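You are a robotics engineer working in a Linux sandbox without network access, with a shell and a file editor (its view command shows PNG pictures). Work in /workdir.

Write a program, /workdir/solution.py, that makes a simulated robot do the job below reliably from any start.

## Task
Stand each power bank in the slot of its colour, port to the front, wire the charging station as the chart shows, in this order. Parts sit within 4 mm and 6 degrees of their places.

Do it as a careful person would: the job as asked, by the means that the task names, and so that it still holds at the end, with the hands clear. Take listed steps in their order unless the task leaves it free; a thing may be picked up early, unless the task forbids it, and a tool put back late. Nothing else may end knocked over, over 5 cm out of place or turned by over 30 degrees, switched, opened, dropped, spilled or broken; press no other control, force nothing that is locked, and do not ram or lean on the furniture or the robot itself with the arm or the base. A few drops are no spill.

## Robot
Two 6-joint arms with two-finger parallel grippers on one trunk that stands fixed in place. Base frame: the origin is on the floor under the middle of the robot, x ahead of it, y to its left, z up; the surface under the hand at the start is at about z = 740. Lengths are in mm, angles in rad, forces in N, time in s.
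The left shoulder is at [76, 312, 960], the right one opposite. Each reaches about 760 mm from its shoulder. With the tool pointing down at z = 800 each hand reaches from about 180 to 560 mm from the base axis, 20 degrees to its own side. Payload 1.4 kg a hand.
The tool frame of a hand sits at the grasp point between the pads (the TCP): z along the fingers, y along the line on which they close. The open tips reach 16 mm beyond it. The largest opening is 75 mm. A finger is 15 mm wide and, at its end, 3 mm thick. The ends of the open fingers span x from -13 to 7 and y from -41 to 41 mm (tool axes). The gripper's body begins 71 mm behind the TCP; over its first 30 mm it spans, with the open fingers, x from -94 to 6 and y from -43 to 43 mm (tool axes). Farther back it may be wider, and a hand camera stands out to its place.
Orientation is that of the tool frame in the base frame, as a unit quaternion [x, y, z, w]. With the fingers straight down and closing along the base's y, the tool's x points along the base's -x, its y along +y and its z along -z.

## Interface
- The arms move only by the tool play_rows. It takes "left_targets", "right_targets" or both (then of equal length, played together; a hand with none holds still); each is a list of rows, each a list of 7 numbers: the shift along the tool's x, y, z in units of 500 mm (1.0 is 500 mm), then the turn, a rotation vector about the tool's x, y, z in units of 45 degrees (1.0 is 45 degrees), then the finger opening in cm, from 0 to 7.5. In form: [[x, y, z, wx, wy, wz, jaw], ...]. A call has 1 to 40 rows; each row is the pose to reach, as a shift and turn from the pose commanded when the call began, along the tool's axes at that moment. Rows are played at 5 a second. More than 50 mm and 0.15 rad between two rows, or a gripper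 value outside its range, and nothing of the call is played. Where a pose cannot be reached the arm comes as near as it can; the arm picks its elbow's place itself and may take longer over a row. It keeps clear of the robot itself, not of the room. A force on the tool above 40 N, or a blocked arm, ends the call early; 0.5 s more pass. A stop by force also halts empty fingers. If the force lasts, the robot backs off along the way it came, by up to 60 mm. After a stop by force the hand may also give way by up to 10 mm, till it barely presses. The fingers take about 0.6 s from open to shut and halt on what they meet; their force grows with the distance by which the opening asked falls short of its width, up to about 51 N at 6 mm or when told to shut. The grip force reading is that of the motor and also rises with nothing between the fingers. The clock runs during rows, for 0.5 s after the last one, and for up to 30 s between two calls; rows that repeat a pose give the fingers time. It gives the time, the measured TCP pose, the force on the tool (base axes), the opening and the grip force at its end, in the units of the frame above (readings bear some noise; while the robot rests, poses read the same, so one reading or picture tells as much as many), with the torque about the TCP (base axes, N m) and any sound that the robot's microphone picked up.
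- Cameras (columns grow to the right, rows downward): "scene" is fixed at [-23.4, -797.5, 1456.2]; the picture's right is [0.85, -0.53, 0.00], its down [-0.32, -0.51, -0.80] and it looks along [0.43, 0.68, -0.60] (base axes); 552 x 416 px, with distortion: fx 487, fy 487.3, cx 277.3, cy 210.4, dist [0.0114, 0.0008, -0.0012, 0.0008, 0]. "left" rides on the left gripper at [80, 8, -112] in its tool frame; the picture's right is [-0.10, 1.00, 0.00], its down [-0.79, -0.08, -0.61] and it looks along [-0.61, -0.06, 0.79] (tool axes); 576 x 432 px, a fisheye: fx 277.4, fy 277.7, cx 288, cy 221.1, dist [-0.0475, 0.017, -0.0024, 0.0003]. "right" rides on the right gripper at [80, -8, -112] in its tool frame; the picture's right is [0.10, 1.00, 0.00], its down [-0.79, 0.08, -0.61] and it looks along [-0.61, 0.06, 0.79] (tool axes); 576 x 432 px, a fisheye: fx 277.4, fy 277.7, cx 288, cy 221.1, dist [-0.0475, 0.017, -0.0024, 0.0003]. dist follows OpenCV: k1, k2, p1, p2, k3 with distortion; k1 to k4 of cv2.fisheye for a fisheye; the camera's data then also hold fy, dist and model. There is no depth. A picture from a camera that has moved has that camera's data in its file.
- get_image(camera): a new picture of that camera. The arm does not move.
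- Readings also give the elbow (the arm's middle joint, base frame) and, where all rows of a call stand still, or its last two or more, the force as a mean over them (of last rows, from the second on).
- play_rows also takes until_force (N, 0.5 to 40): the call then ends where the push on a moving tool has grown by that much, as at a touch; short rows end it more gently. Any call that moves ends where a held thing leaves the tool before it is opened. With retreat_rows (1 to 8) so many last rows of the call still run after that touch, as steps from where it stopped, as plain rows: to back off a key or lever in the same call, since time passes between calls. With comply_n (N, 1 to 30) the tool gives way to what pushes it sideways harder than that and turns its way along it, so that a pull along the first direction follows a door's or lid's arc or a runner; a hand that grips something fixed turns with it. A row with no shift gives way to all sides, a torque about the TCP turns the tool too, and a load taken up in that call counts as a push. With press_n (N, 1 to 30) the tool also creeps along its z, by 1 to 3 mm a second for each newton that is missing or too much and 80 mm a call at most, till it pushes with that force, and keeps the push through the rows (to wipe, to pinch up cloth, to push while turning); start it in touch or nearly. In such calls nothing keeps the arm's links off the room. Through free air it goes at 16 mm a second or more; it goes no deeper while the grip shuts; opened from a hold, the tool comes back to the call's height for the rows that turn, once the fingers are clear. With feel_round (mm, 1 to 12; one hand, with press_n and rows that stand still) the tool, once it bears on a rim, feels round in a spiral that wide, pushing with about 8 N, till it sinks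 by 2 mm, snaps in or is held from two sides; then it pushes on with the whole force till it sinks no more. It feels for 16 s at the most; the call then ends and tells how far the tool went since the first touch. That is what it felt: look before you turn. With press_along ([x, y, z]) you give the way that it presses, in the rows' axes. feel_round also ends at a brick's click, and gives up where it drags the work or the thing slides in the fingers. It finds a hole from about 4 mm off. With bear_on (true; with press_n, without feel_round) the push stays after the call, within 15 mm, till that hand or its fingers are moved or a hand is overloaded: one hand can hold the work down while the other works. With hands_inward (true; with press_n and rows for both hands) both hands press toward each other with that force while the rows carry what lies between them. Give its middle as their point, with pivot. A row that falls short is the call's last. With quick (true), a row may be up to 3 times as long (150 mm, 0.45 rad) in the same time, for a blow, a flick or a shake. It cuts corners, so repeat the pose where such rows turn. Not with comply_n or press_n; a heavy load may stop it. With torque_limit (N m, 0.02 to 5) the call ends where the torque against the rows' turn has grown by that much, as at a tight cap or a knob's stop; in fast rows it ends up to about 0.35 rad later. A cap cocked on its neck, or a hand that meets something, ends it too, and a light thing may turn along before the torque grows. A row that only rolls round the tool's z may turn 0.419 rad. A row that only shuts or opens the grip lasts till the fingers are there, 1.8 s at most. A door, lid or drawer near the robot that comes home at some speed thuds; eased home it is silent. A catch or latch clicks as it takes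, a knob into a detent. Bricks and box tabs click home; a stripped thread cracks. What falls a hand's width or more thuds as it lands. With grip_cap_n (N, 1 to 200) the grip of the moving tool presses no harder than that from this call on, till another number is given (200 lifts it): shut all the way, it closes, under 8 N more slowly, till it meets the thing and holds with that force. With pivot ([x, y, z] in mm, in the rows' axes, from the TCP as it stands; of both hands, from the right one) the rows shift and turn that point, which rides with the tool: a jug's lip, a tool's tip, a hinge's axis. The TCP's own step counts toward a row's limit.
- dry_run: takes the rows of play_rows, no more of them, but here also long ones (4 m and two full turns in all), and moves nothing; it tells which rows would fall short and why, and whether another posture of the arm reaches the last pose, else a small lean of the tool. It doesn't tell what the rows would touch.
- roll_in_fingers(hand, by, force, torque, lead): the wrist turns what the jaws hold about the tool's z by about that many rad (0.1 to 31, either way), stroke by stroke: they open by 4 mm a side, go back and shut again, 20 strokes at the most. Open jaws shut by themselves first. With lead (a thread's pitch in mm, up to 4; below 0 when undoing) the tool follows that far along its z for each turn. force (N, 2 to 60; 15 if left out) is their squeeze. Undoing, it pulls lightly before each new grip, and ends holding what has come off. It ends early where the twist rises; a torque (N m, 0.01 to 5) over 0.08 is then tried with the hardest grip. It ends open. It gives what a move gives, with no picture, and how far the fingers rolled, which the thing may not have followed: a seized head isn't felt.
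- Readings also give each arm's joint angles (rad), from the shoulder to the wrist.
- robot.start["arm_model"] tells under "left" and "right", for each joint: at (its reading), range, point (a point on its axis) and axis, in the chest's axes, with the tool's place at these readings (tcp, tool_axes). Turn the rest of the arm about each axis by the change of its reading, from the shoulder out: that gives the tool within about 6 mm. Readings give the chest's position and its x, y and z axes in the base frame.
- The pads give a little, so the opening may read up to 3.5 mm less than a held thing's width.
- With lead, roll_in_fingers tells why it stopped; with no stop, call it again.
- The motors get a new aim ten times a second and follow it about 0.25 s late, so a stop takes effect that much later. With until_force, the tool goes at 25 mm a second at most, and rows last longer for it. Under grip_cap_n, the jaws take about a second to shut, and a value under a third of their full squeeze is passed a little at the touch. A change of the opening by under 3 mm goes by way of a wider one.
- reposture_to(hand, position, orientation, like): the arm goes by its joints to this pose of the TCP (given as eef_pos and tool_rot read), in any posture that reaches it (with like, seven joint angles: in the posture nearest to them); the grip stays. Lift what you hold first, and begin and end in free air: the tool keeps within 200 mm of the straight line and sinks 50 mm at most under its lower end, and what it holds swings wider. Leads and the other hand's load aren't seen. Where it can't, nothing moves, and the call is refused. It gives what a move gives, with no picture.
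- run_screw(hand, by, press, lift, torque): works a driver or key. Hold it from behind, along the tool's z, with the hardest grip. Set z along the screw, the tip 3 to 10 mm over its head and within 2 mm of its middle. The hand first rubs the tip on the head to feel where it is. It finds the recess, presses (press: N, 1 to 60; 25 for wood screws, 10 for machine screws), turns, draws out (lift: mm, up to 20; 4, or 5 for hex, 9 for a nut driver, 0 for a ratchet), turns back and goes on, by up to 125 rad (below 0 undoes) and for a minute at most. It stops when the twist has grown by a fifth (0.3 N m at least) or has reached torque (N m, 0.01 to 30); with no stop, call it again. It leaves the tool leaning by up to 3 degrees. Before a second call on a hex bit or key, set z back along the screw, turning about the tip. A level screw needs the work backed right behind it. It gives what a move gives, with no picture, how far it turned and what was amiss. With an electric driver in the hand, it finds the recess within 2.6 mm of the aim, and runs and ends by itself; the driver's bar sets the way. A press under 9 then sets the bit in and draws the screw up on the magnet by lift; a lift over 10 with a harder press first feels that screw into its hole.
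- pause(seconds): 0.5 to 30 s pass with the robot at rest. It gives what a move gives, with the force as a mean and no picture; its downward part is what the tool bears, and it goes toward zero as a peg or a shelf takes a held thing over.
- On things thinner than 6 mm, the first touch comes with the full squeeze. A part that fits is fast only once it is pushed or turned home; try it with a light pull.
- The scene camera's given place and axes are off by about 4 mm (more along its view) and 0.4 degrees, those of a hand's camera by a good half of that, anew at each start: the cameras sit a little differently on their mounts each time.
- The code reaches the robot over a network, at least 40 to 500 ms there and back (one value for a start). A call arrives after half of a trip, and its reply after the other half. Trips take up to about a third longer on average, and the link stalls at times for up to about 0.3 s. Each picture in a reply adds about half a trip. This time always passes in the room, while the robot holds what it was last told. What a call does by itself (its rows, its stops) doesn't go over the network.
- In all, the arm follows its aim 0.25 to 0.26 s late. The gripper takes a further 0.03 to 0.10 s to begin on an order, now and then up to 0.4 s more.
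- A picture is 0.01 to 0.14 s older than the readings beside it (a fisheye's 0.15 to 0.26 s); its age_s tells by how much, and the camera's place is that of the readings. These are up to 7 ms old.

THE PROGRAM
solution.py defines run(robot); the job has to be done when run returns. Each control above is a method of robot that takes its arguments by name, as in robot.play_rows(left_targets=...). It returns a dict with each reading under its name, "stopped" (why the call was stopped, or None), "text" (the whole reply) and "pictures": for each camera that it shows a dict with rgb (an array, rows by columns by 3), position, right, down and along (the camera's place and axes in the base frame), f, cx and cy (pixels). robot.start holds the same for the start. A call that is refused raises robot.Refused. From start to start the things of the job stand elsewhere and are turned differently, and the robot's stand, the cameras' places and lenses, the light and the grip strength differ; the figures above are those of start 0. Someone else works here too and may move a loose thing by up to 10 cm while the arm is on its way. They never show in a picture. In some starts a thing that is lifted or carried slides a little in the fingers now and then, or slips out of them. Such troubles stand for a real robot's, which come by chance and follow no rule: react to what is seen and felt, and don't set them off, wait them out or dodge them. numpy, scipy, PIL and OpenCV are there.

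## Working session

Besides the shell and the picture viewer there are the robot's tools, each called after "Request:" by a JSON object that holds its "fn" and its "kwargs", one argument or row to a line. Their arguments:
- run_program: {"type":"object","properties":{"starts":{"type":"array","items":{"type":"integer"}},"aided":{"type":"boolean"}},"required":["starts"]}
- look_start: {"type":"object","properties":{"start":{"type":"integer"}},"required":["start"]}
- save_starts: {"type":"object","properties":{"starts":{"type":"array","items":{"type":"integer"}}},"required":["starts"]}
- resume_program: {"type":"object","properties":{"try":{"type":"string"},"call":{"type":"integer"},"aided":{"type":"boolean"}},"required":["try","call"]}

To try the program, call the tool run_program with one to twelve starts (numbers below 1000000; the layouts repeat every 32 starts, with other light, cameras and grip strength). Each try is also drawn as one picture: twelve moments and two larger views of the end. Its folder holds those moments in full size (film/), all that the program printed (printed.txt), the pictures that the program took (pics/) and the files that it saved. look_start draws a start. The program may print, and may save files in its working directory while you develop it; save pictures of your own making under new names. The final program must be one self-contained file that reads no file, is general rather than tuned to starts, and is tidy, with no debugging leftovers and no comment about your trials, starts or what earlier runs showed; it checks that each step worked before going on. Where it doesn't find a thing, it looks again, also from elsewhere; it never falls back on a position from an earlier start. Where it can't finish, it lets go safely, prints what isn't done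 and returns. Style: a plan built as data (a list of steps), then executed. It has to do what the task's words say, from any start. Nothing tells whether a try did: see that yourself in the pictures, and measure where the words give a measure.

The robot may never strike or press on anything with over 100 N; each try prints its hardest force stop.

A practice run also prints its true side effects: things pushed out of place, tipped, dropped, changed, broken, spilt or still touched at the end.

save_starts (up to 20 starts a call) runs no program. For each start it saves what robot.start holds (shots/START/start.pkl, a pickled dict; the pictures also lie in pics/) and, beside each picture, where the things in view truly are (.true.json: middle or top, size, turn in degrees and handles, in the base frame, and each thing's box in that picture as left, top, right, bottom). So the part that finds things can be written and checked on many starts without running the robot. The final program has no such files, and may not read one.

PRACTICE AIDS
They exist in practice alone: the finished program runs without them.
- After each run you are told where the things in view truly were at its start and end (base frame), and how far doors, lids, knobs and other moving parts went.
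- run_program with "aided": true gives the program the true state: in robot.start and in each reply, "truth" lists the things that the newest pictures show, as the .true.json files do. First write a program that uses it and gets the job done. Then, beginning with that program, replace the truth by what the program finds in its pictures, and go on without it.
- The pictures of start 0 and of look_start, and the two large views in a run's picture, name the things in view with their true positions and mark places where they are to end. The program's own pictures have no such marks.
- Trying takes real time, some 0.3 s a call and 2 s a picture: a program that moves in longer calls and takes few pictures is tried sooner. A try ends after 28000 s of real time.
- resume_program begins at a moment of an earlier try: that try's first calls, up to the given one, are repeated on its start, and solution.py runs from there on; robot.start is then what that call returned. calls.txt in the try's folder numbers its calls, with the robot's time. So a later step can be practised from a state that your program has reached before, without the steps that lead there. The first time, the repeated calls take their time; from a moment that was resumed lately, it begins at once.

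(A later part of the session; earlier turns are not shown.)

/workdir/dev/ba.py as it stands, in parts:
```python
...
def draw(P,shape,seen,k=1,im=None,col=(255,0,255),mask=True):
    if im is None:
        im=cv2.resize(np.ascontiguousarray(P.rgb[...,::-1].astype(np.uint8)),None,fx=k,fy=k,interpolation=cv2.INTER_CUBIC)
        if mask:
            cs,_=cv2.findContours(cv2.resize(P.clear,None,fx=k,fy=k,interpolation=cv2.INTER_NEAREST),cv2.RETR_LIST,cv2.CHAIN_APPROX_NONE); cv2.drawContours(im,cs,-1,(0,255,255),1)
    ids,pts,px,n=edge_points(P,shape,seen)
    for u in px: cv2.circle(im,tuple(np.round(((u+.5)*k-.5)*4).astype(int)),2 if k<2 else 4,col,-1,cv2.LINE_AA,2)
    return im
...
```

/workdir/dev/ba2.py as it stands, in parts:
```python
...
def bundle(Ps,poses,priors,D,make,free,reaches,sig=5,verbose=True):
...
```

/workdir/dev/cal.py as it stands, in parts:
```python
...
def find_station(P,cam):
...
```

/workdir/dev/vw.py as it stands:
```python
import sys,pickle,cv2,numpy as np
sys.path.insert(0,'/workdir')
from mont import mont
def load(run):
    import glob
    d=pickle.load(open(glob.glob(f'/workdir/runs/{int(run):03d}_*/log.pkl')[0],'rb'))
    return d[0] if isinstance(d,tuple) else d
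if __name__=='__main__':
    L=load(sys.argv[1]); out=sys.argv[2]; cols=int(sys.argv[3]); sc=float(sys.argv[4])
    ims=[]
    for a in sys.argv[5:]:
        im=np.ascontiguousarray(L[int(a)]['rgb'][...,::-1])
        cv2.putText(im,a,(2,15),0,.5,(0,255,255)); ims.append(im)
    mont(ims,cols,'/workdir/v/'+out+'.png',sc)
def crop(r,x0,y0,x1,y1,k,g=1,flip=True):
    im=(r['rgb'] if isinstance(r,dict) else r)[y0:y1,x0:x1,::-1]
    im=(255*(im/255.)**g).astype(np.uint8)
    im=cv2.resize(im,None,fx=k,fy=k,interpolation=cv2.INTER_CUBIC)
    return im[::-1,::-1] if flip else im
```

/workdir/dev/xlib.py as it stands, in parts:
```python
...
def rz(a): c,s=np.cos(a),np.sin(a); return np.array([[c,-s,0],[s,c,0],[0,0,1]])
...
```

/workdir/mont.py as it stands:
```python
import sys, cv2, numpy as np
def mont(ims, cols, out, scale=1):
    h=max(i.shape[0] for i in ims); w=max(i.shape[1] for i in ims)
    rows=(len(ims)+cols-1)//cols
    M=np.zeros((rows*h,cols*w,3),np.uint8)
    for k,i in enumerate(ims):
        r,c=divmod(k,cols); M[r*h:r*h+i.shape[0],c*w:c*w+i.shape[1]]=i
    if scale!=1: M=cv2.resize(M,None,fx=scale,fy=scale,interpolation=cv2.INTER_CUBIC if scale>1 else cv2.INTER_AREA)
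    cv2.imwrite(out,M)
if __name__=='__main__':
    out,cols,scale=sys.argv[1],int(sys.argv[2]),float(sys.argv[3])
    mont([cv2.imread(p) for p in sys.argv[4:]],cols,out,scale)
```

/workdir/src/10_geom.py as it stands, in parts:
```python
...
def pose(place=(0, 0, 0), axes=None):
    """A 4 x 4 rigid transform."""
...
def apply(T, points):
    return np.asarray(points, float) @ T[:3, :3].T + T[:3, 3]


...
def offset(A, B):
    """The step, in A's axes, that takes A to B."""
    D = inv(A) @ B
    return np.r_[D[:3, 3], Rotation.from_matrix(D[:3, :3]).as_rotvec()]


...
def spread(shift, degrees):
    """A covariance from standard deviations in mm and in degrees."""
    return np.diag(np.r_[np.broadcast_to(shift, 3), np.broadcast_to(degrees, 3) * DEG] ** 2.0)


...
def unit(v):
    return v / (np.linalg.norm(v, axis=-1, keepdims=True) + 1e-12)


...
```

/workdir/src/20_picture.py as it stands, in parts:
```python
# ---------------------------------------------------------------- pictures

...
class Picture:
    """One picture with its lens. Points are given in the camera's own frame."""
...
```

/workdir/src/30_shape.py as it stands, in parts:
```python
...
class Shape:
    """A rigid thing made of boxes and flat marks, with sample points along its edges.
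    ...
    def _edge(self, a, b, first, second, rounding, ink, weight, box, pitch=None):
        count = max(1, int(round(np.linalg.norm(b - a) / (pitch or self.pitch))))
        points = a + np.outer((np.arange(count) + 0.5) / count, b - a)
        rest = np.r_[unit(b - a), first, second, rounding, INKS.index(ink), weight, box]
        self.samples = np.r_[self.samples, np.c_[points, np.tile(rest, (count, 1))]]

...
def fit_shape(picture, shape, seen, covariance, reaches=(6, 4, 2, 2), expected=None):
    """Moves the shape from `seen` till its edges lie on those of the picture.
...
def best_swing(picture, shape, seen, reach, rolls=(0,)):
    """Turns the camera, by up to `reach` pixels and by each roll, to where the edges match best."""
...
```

View /workdir/v/a.png

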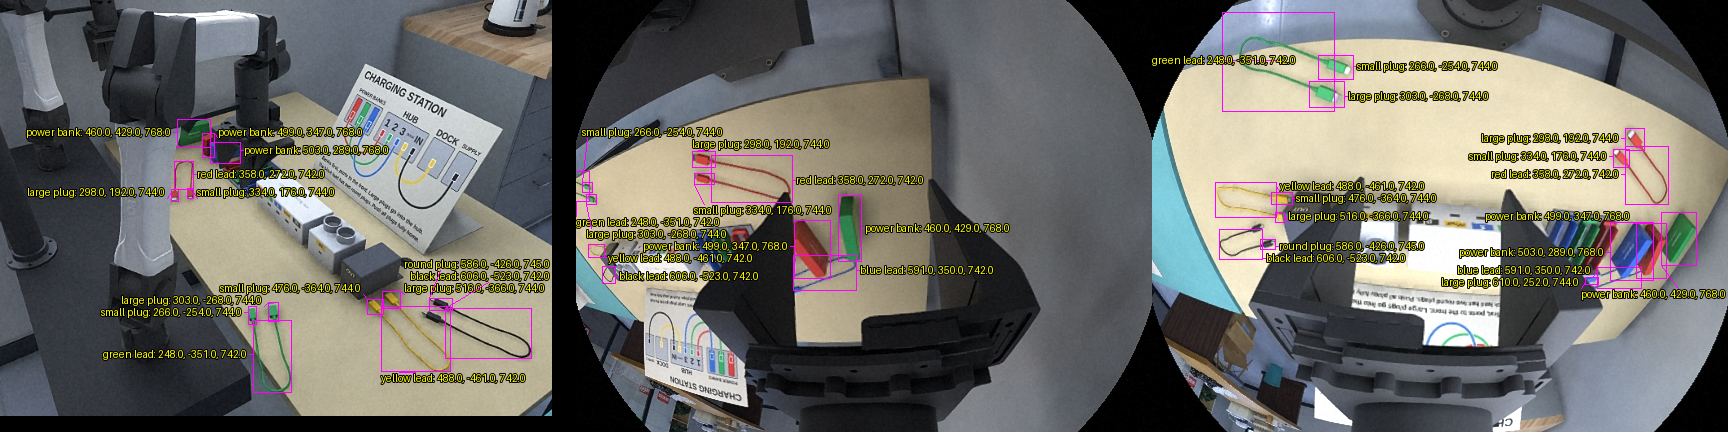

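View /workdir/v/b.png

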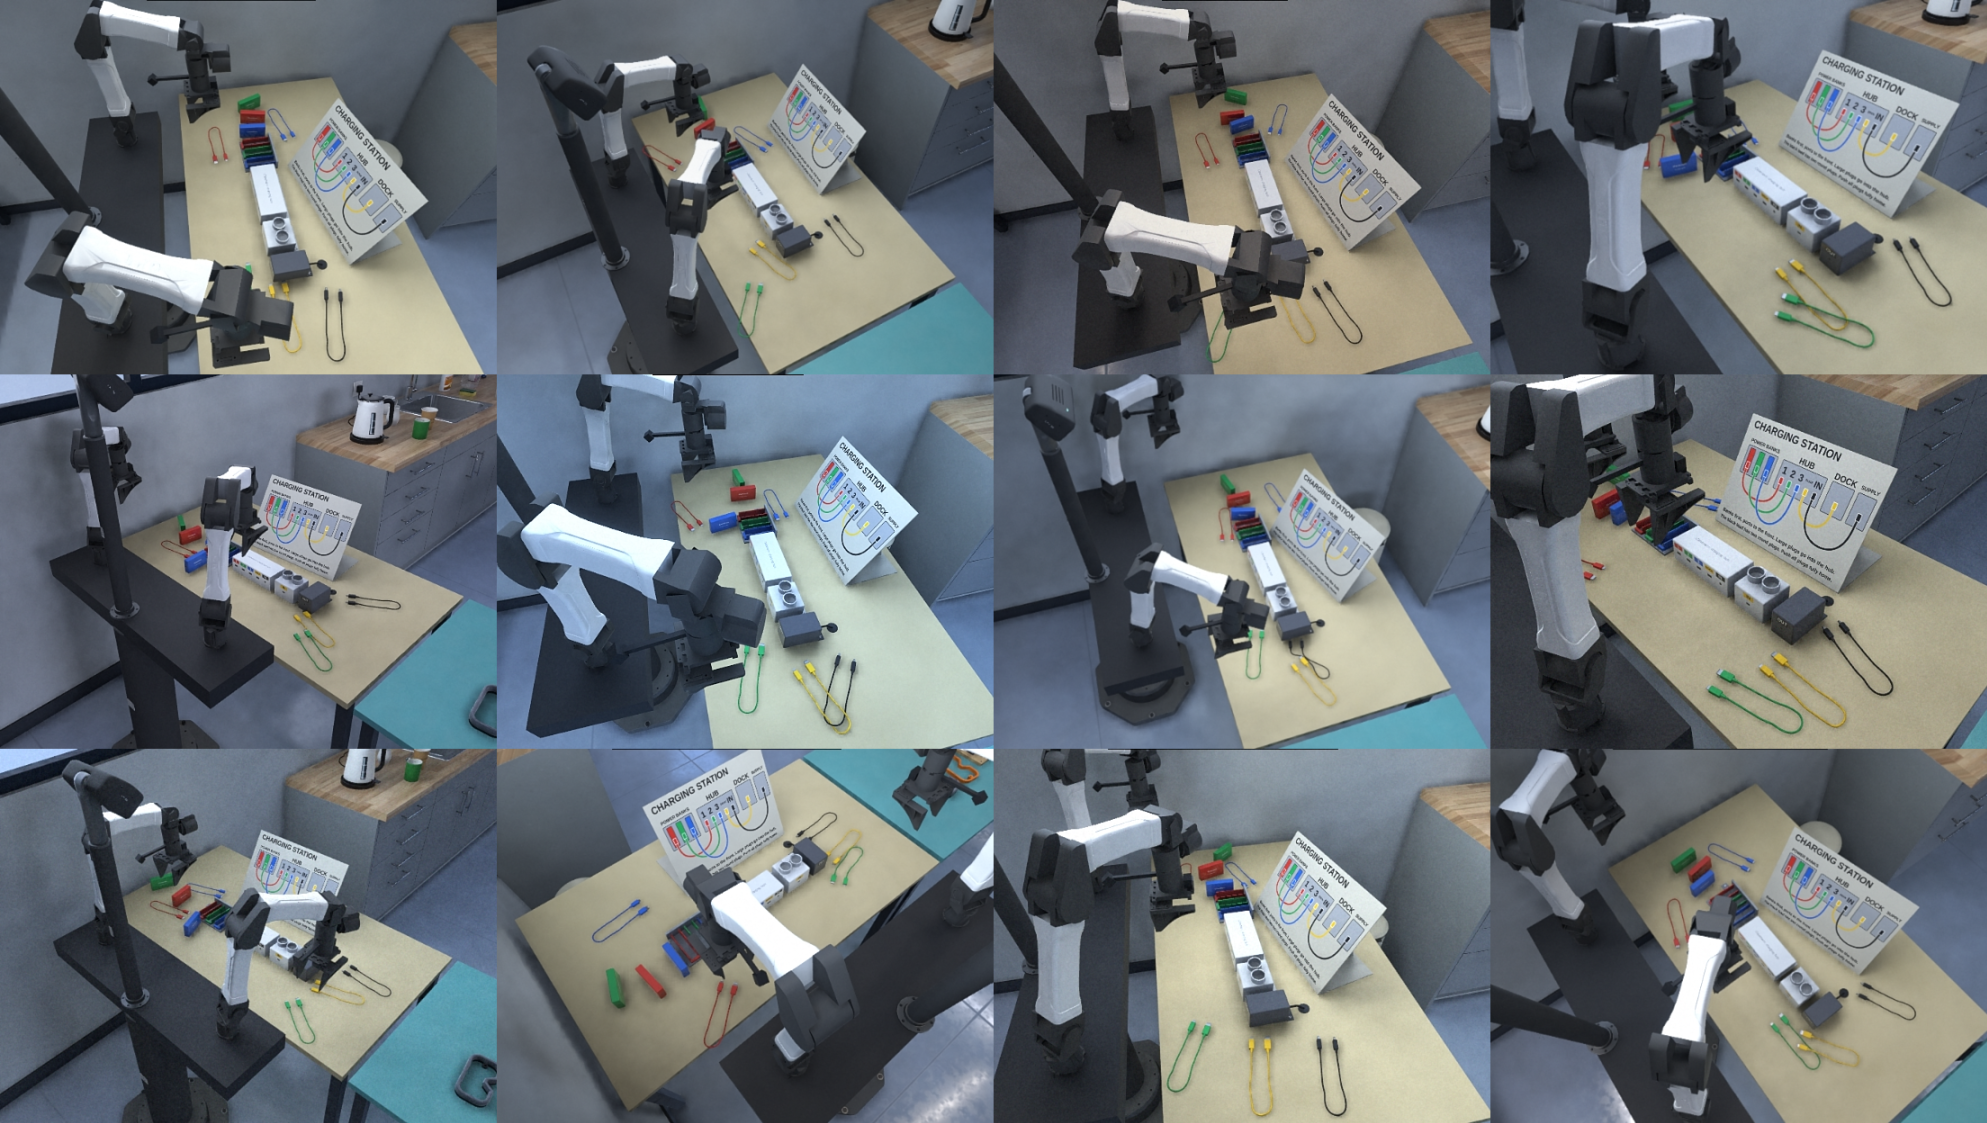

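```bash
cd /workdir; df -h . | tail -1; ls runs/007_start0 runs/007_start0/pics | head -30; head -20 runs/007_start0/calls.txt; cat > dev/lay.py <<'E'
from ba import *
import pickle,json,glob
ims=[];ch=[]
for s in range(32):
    st=pickle.load(open(f'/workdir/shots/{s}/start.pkl','rb')); ch.append(st['chest position'])
    th={}
    for f in glob.glob(f'/workdir/shots/{s}/pics/*.true.json'):
        for t in json.load(open(f))['things']: th[(t['name'],tuple(t['centre']))]=t
    k=.36; im=np.full((int(720*k),int(1400*k),3),255,np.uint8)
    def px(p): p=np.array(p)[...,:2]; return np.stack([(700-p[...,1])*k,(900-p[...,0])*k],-1).astype(np.int32)
    cv2.line(im,px([231,700]),px([231,-700]),(0,0,0))
    for t in th.values():
        n=t['name']
        if 'corners' in t: cv2.polylines(im,[px(t['corners'])],True,{'r':(0,0,255),'g':(0,160,0),'b':(255,0,0) if 'blue' in n else (0,0,0),'y':(0,200,220)}[n[0]])
        elif 'bank' in n:
            T=pose(t['centre'],rz((t['yaw']+90)*DEG)); cv2.polylines(im,[px(apply(T,[[50,11,0],[-50,11,0],[-50,-11,0],[50,-11,0]]))],True,(160,0,160)); cv2.circle(im,px(apply(T,[-50,0,0])),2,(0,0,0),-1)
        elif 'plug' in n:
            T=pose(t['centre'],rz((t['yaw']+90)*DEG)); cv2.line(im,px(apply(T,[-20,0,0])),px(apply(T,[22,0,0])),(90,90,90),4 if 'large' in n else 2)
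    import cal
    P=Picture(st['pictures']['scene']); W,sc=cal.find_station(P,P.camera)
    for b in list(cal.S.boxes)+[np.array([[205,-275,0],[260,145,0]])]: cv2.polylines(im,[px(apply(W,[[b[i][0],b[j][1],0] for i,j in((0,0),(0,1),(1,1),(1,0))]))],True,(150,150,150))
    cv2.putText(im,str(s),(2,15),0,.5,(0,0,0)); cv2.rectangle(im,(0,0),im.shape[1::-1],(0,0,0)); ims.append(im)
print(np.ptp(ch,0)); print(st.keys()); print({k:v for k,v in st['pictures']['left'].items() if k!='rgb'})
mont(ims,4,'/workdir/v/a.png')
E
cd dev; python3 lay.py; python3 - <<'E'
import pickle,sys
from vw import *
ims=[]
for s,h in((0,'left'),(3,'right'),(7,'left'),(9,'right')):
    st=pickle.load(open(f'/workdir/shots/{s}/start.pkl','rb')); ims.append(crop(st['pictures'][h],120,150,460,350,3,.5,False))
mont(ims,2,'/workdir/v/b.png')
E
```

```text
/dev/vda        252G  1.8G   80G   3% /
runs/007_start0:
calls.txt
film
film.png
log.pkl
pics
printed.txt
solution.py

runs/007_start0/pics:
000_left.json
000_left.png
000_right.json
000_right.png
000_scene.json
000_scene.png
005_right.json
005_right.png
007_right.json
007_right.png
010_right.json
010_right.png
012_right.json
012_right.png
015_right.json
015_right.png
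017_right.json
017_right.png
020_right.json
020_right.png
1 1.4 s reposture_to
2 2.6 s reposture_to
3 6.3 s play_rows
4 6.5 s get_image
5 8.9 s play_rows
6 9.1 s get_image
7 11.8 s play_rows
8 12.0 s get_image
9 14.0 s play_rows
10 14.2 s get_image
11 17.4 s play_rows
12 17.6 s get_image
13 20.0 s play_rows
14 20.2 s get_image
15 23.4 s play_rows
16 23.6 s get_image
17 25.9 s play_rows
18 26.1 s get_image
19 28.7 s play_rows
20 28.9 s get_image
[0.4 0.5 0.4]
dict_keys(['stopped', 'text', 'time', 'left_eef_pos', 'left_tool_rot', 'left_contact_force', 'left_wrist_torque', 'left_opening', 'left_grip_force', 'left_joint angles', 'left_elbow', 'right_eef_pos', 'right_tool_rot', 'right_contact_force', 'right_wrist_torque', 'right_opening', 'right_grip_force', 'right_joint angles', 'right_elbow', 'chest position', 'chest axes', 'pictures', 'arm_model'])
{'position': array([ 237.3,  242.6, 1091.2]), 'right': array([ 0.11,  0.99, -0.03]), 'down': array([ 0.78, -0.07,  0.62]), 'along': array([ 0.62, -0.09, -0.78]), 'f': 277.4, 'cx': 288.0, 'cy': 221.1, 'fy': 277.7, 'dist': array([-0.05,  0.02, -0.  ,  0.  ]), 'model': 'fisheye', 'age_s': 0.236}
```

View /workdir/v/a.png

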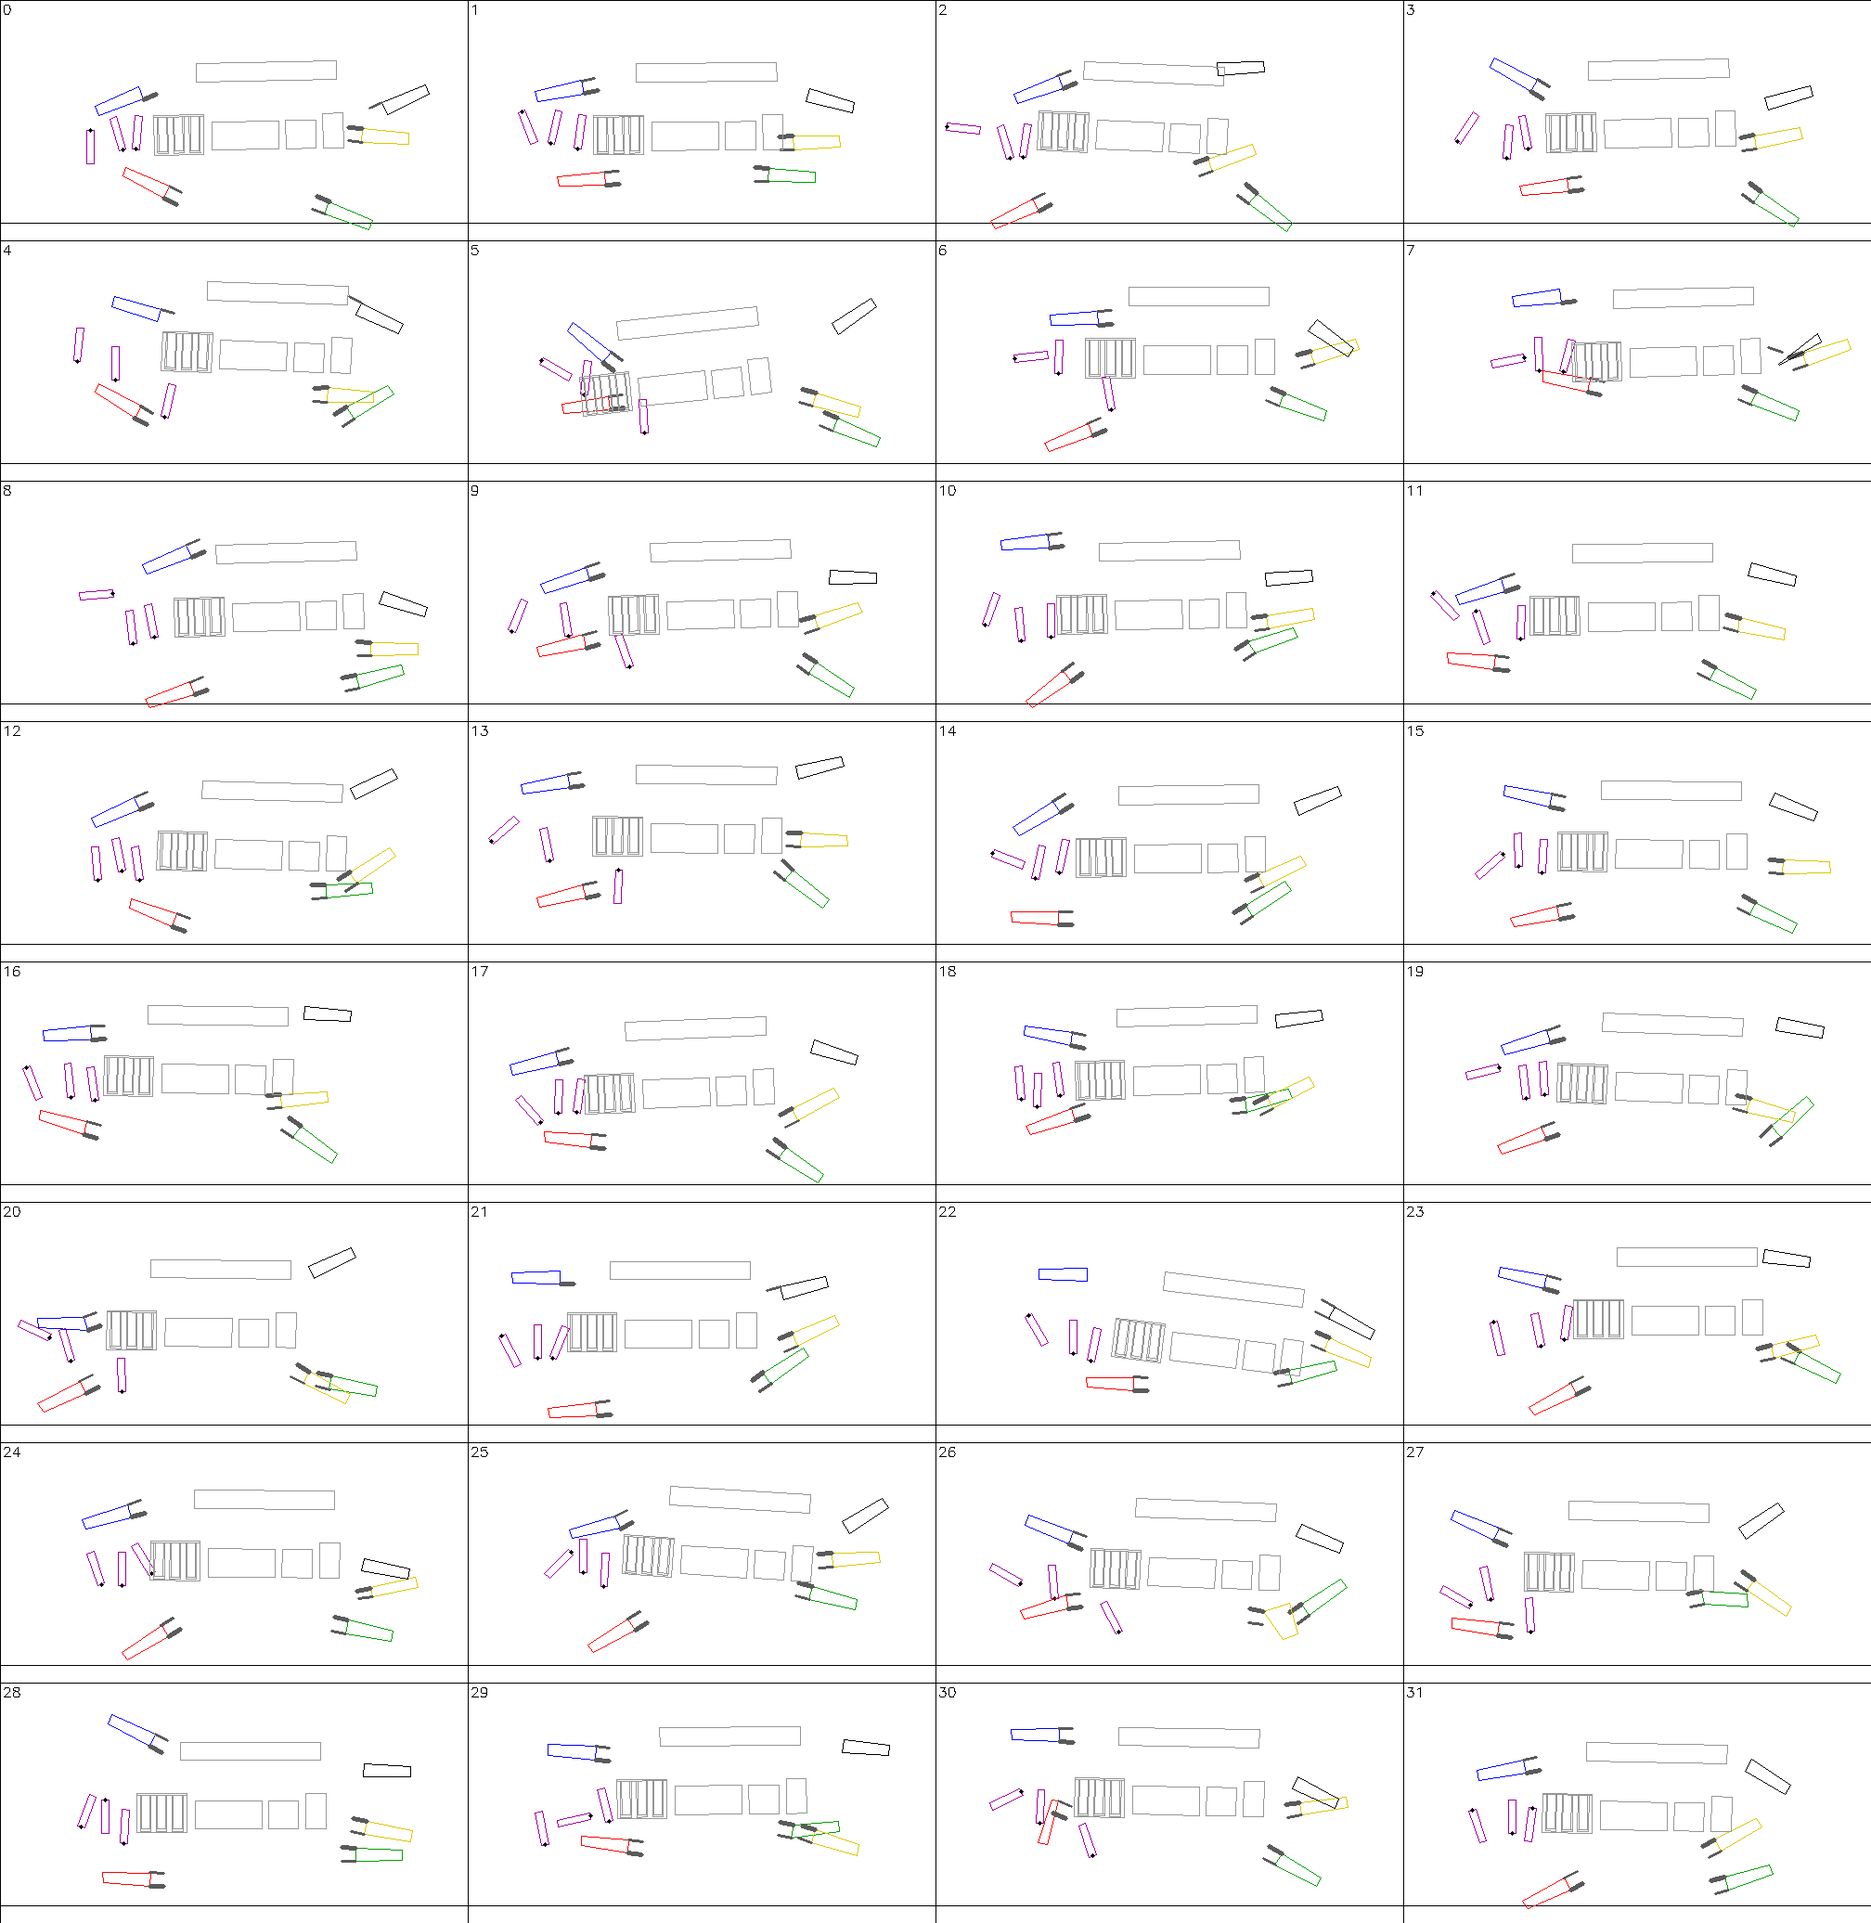

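View /workdir/v/b.png

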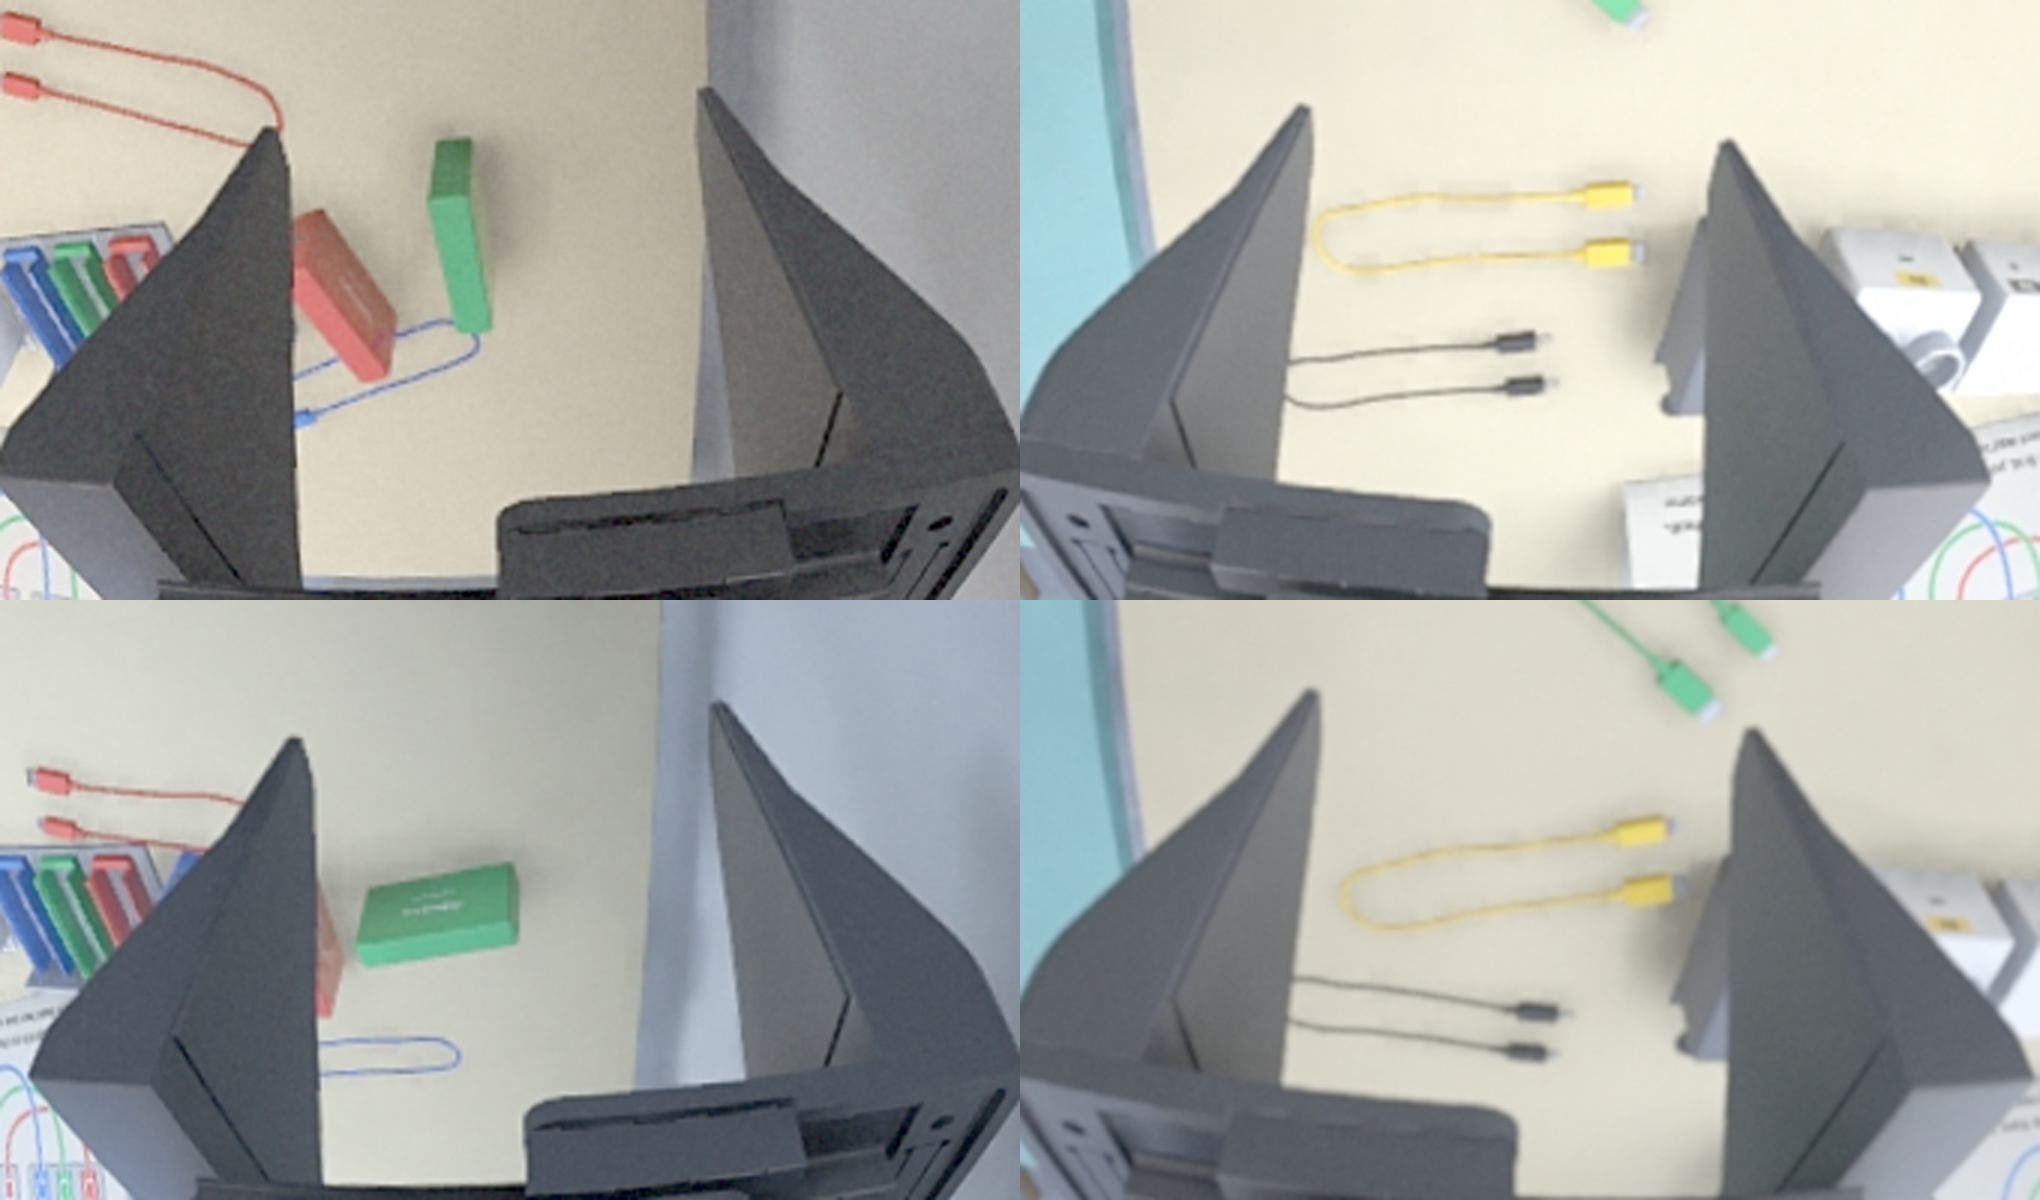

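```bash
cd /workdir; cat dev/ba2.py; cat > dev/fing.py <<'E'
from ba2 import *
import pickle
def fingers(D,w):
    g=type('D',(),D); s=Shape(3).box((0,1),(0,1),(-200,-201),'dark',weight=0)
    for k in(-1,1):
        y=k*(w/2+g.d)
        inner=[(6,y,16),(g.xa,y,16),(g.xb,y,g.zb),(g.xc,y,-22)]
        outer=[(6,y,16),(6,y+k*g.t0,16),(6,y+k*g.t1,g.z1),(6,y+k*g.t2,-36)]
        for (a,b),p in zip(zip(inner,inner[1:]),(2,3,3)):
            a,b=np.array(a,float),np.array(b,float); o=unit(np.cross(b-a,[0,1,0])); o*=np.sign(o@[-1,0,1])
            s._edge(a,b,unit(np.array([80,0,-112])-a),o,-1,'dark',1,0,p)
        for (a,b),p in zip(zip(outer,outer[1:]),(1,3,3)):
            a,b=np.array(a,float),np.array(b,float); o=unit(np.cross(b-a,[1,0,0])); o*=np.sign(o@[0,k,1])
            s._edge(a,b,unit(np.array([80,0,-112])-a),o,-1,'dark',1,0,p)
    return s
D=dict(d=0.5,xa=-6,xb=-19,zb=2,xc=-41,t0=2.5,t1=6,z1=0,t2=22)
Ps=[];poses=[];pri=[];hs=[]
for s in range(32):
    st=pickle.load(open(f'/workdir/shots/{s}/start.pkl','rb'))
    for h in('left','right'):
        P=Picture(st['pictures'][h]); T=pose(st[h+'_eef_pos'],Rotation.from_quat(st[h+'_tool_rot']).as_matrix()); s0=inv(P.camera)@T
        sh=fingers(D,75); C=spread(2.5,.4)
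        f=fit_shape(P,sh,best_swing(P,sh,s0,10),C,(6,4,3,2),s0)
        if f.share>.4: Ps.append(P);poses.append(f.pose);pri.append((s0,C));hs.append(h)
print(len(Ps))
D=bundle(Ps,poses,pri,D,lambda D:fingers(D,75),list(D),[4,4,3,3,3,2,2,2],verbose=True); sh=fingers(D,75)
O=np.array([offset(p[0],T)*[1,1,1,57.3,57.3,57.3] for p,T in zip(pri,poses)])
for h in('left','right'): k=np.array(hs)==h; print(h,O[k].mean(0),O[k].std(0),abs(O[k]).max(0))
print([round(fit_shape(P,sh,T,C,(2,2),p[0]).share,2) for P,T,p in zip(Ps,poses,pri)])
mont([draw(P,sh,T,3,mask=False)[450:1050,360:1380] for P,T in list(zip(Ps,poses))[:4]],2,'/workdir/v/a.png')
E
cd dev; time python3 fing.py
```

```text
from ba import *
import pickle
def bundle(Ps,poses,priors,D,make,free,reaches,sig=5,verbose=True):
    D=dict(D); Dstart=dict(D); n=len(free)
    for reach in reaches:
        S=make(D); dS=[]
        for k in free:
            for e in(1e-4,-1e-4):
                S2=make({**D,k:D[k]+e})
                if len(S2.samples)==len(S.samples): break
            dS.append(((S2.samples[:,:3]-S.samples[:,:3])/e,(S2.samples[:,12]-S.samples[:,12])/e))
        H=np.eye(n)/sig**2; b=np.array([Dstart[k]-D[k] for k in free])/sig**2; keep=[]; tot=[];al=[]
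        for i,P in enumerate(Ps):
            seen=poses[i]; ids,pts,px,nr=edge_points(P,S,seen)
            if len(ids)<6: keep.append(None); continue
            sh,cl=find_edges(P,S.samples[ids,13].astype(int),px,nr,reach)
            loc=apply(seen,pts); ac=(P.project(loc)*nr).sum(1)
            sl=np.stack([(P.project(loc+.01*e)*nr).sum(1)-ac for e in seen[:3,:3].T],1)/.01
            out=(pts-S.samples[ids,:3])/np.maximum(S.samples[ids,12],1e-6)[:,None]
            J=np.c_[sl,np.cross(pts,sl)]; K=np.stack([((d[ids]+out*r[ids,None])*sl).sum(1) for d,r in dS],1)
            W=cl*S.samples[ids,14]/(1+(sh/(.5*reach))**2)**2
            ex,C=priors[i]; pr=np.linalg.inv(C)
            A=J.T@(J*W[:,None])+pr; B=J.T@(K*W[:,None]); a=J.T@(W*sh)+pr@offset(seen,ex); Ai=np.linalg.inv(A)
            H+=K.T@(K*W[:,None])-B.T@Ai@B; b+=K.T@(W*sh)-B.T@Ai@a; keep.append((Ai,B,a)); tot.append(((cl>.3)&(abs(sh)<1)).mean()); al+=list(abs(sh[cl>.3]))
        d=np.linalg.solve(H,b)*1.3
        for k,v in zip(free,d): D[k]+=v
        for i,kp in enumerate(keep):
            if kp: poses[i]=poses[i]@nudge(kp[0]@(kp[2]-kp[1]@d))
        if verbose: print(reach,round(np.mean(tot),3),round(np.median(al),3),end=' | ')
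    sd=np.sqrt(np.diag(np.linalg.inv(H)))
    print(); print(', '.join(f'{k}={D[k]:.2f}({s:.2f})' for k,s in zip(free,sd)))
    return D
if __name__=='__main__':
    L=load(4)+load(5); W=pose((464.2,-26.6,740),rz(.6*DEG)); F=pickle.load(open('/workdir/v/fits.pkl','rb'))
    Ps=[mk(r) for r in L]; poses=[f[0] for f in F]; priors=[]
    for P in Ps:
        s0=inv(P.camera)@W; A=adjoint(inv(s0)); priors.append((s0,A@spread(30,8)@A.T))
    free=[k for k in D0 if k not in('pitch',)]
    D=bundle(Ps,poses,priors,D0,station,free,[8]*4+[6]*4+[4]*3)
    S=station(D)
    for i,P in enumerate(Ps):
        s0,C=priors[i]; f=fit_shape(P,S,poses[i],C,(6,4,3,2),s0); g=fit_shape(P,S,best_swing(P,S,s0,30,(-4,-2,0,2,4)),C/4,(8,6,4,3,2,2),s0)
        poses[i]=max(f,g,key=lambda f:f.found).pose
    D=bundle(Ps,poses,priors,D,station,free,[4]*4+[3]*3+[2]*4); S=station(D)
    pickle.dump((D,poses),open('/workdir/v/ba.pkl','wb'))
    mont([draw(Ps[i],S,poses[i],2,mask=False)[200:650,100:1050] for i in (5,14,19,27,32,36)],2,'/workdir/v/a.png',.9)
62
4 0.495 0.957 | 4 0.826 0.372 | 3 0.967 0.14 | 3 0.969 0.127 | 3 0.969 0.127 | 2 0.969 0.123 | 2 0.969 0.122 | 2 0.968 0.122 | 
d=0.50(0.08), xa=-5.30(0.26), xb=-17.86(0.82), zb=1.87(1.11), xc=-33.15(0.20), t0=2.70(0.06), t1=7.49(0.09), z1=-10.96(0.28), t2=17.90(0.08)
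left [-0.2  -0.18  0.31  0.06  0.   -0.04] [2.09 1.31 2.26 0.11 0.09 0.07] [5.95 2.7  4.99 0.22 0.19 0.22]
right [ 0.01 -0.28 -0.62  0.08 -0.03  0.03] [1.99 1.29 2.06 0.12 0.07 0.09] [4.09 3.11 4.18 0.33 0.18 0.19]
[0.99, 0.98, 0.98, 0.98, 0.92, 0.99, 0.93, 1.0, 0.9, 0.99, 0.92, 0.96, 0.96, 1.0, 0.98, 1.0, 0.93, 1.0, 0.92, 0.94, 0.95, 1.0, 0.95, 1.0, 1.0, 0.99, 1.0, 0.9, 0.99, 0.94, 1.0, 0.88, 0.96, 0.95, 1.0, 0.99, 1.0, 0.98, 0.99, 0.94, 0.89, 0.98, 1.0, 0.93, 1.0, 0.94, 1.0, 0.95, 1.0, 0.96, 1.0, 0.92, 1.0, 0.99, 0.98, 0.99, 1.0, 0.98, 1.0, 0.96, 1.0, 0.93]
real	0m2.880s
user	0m2.485s
sys	0m0.594s
```

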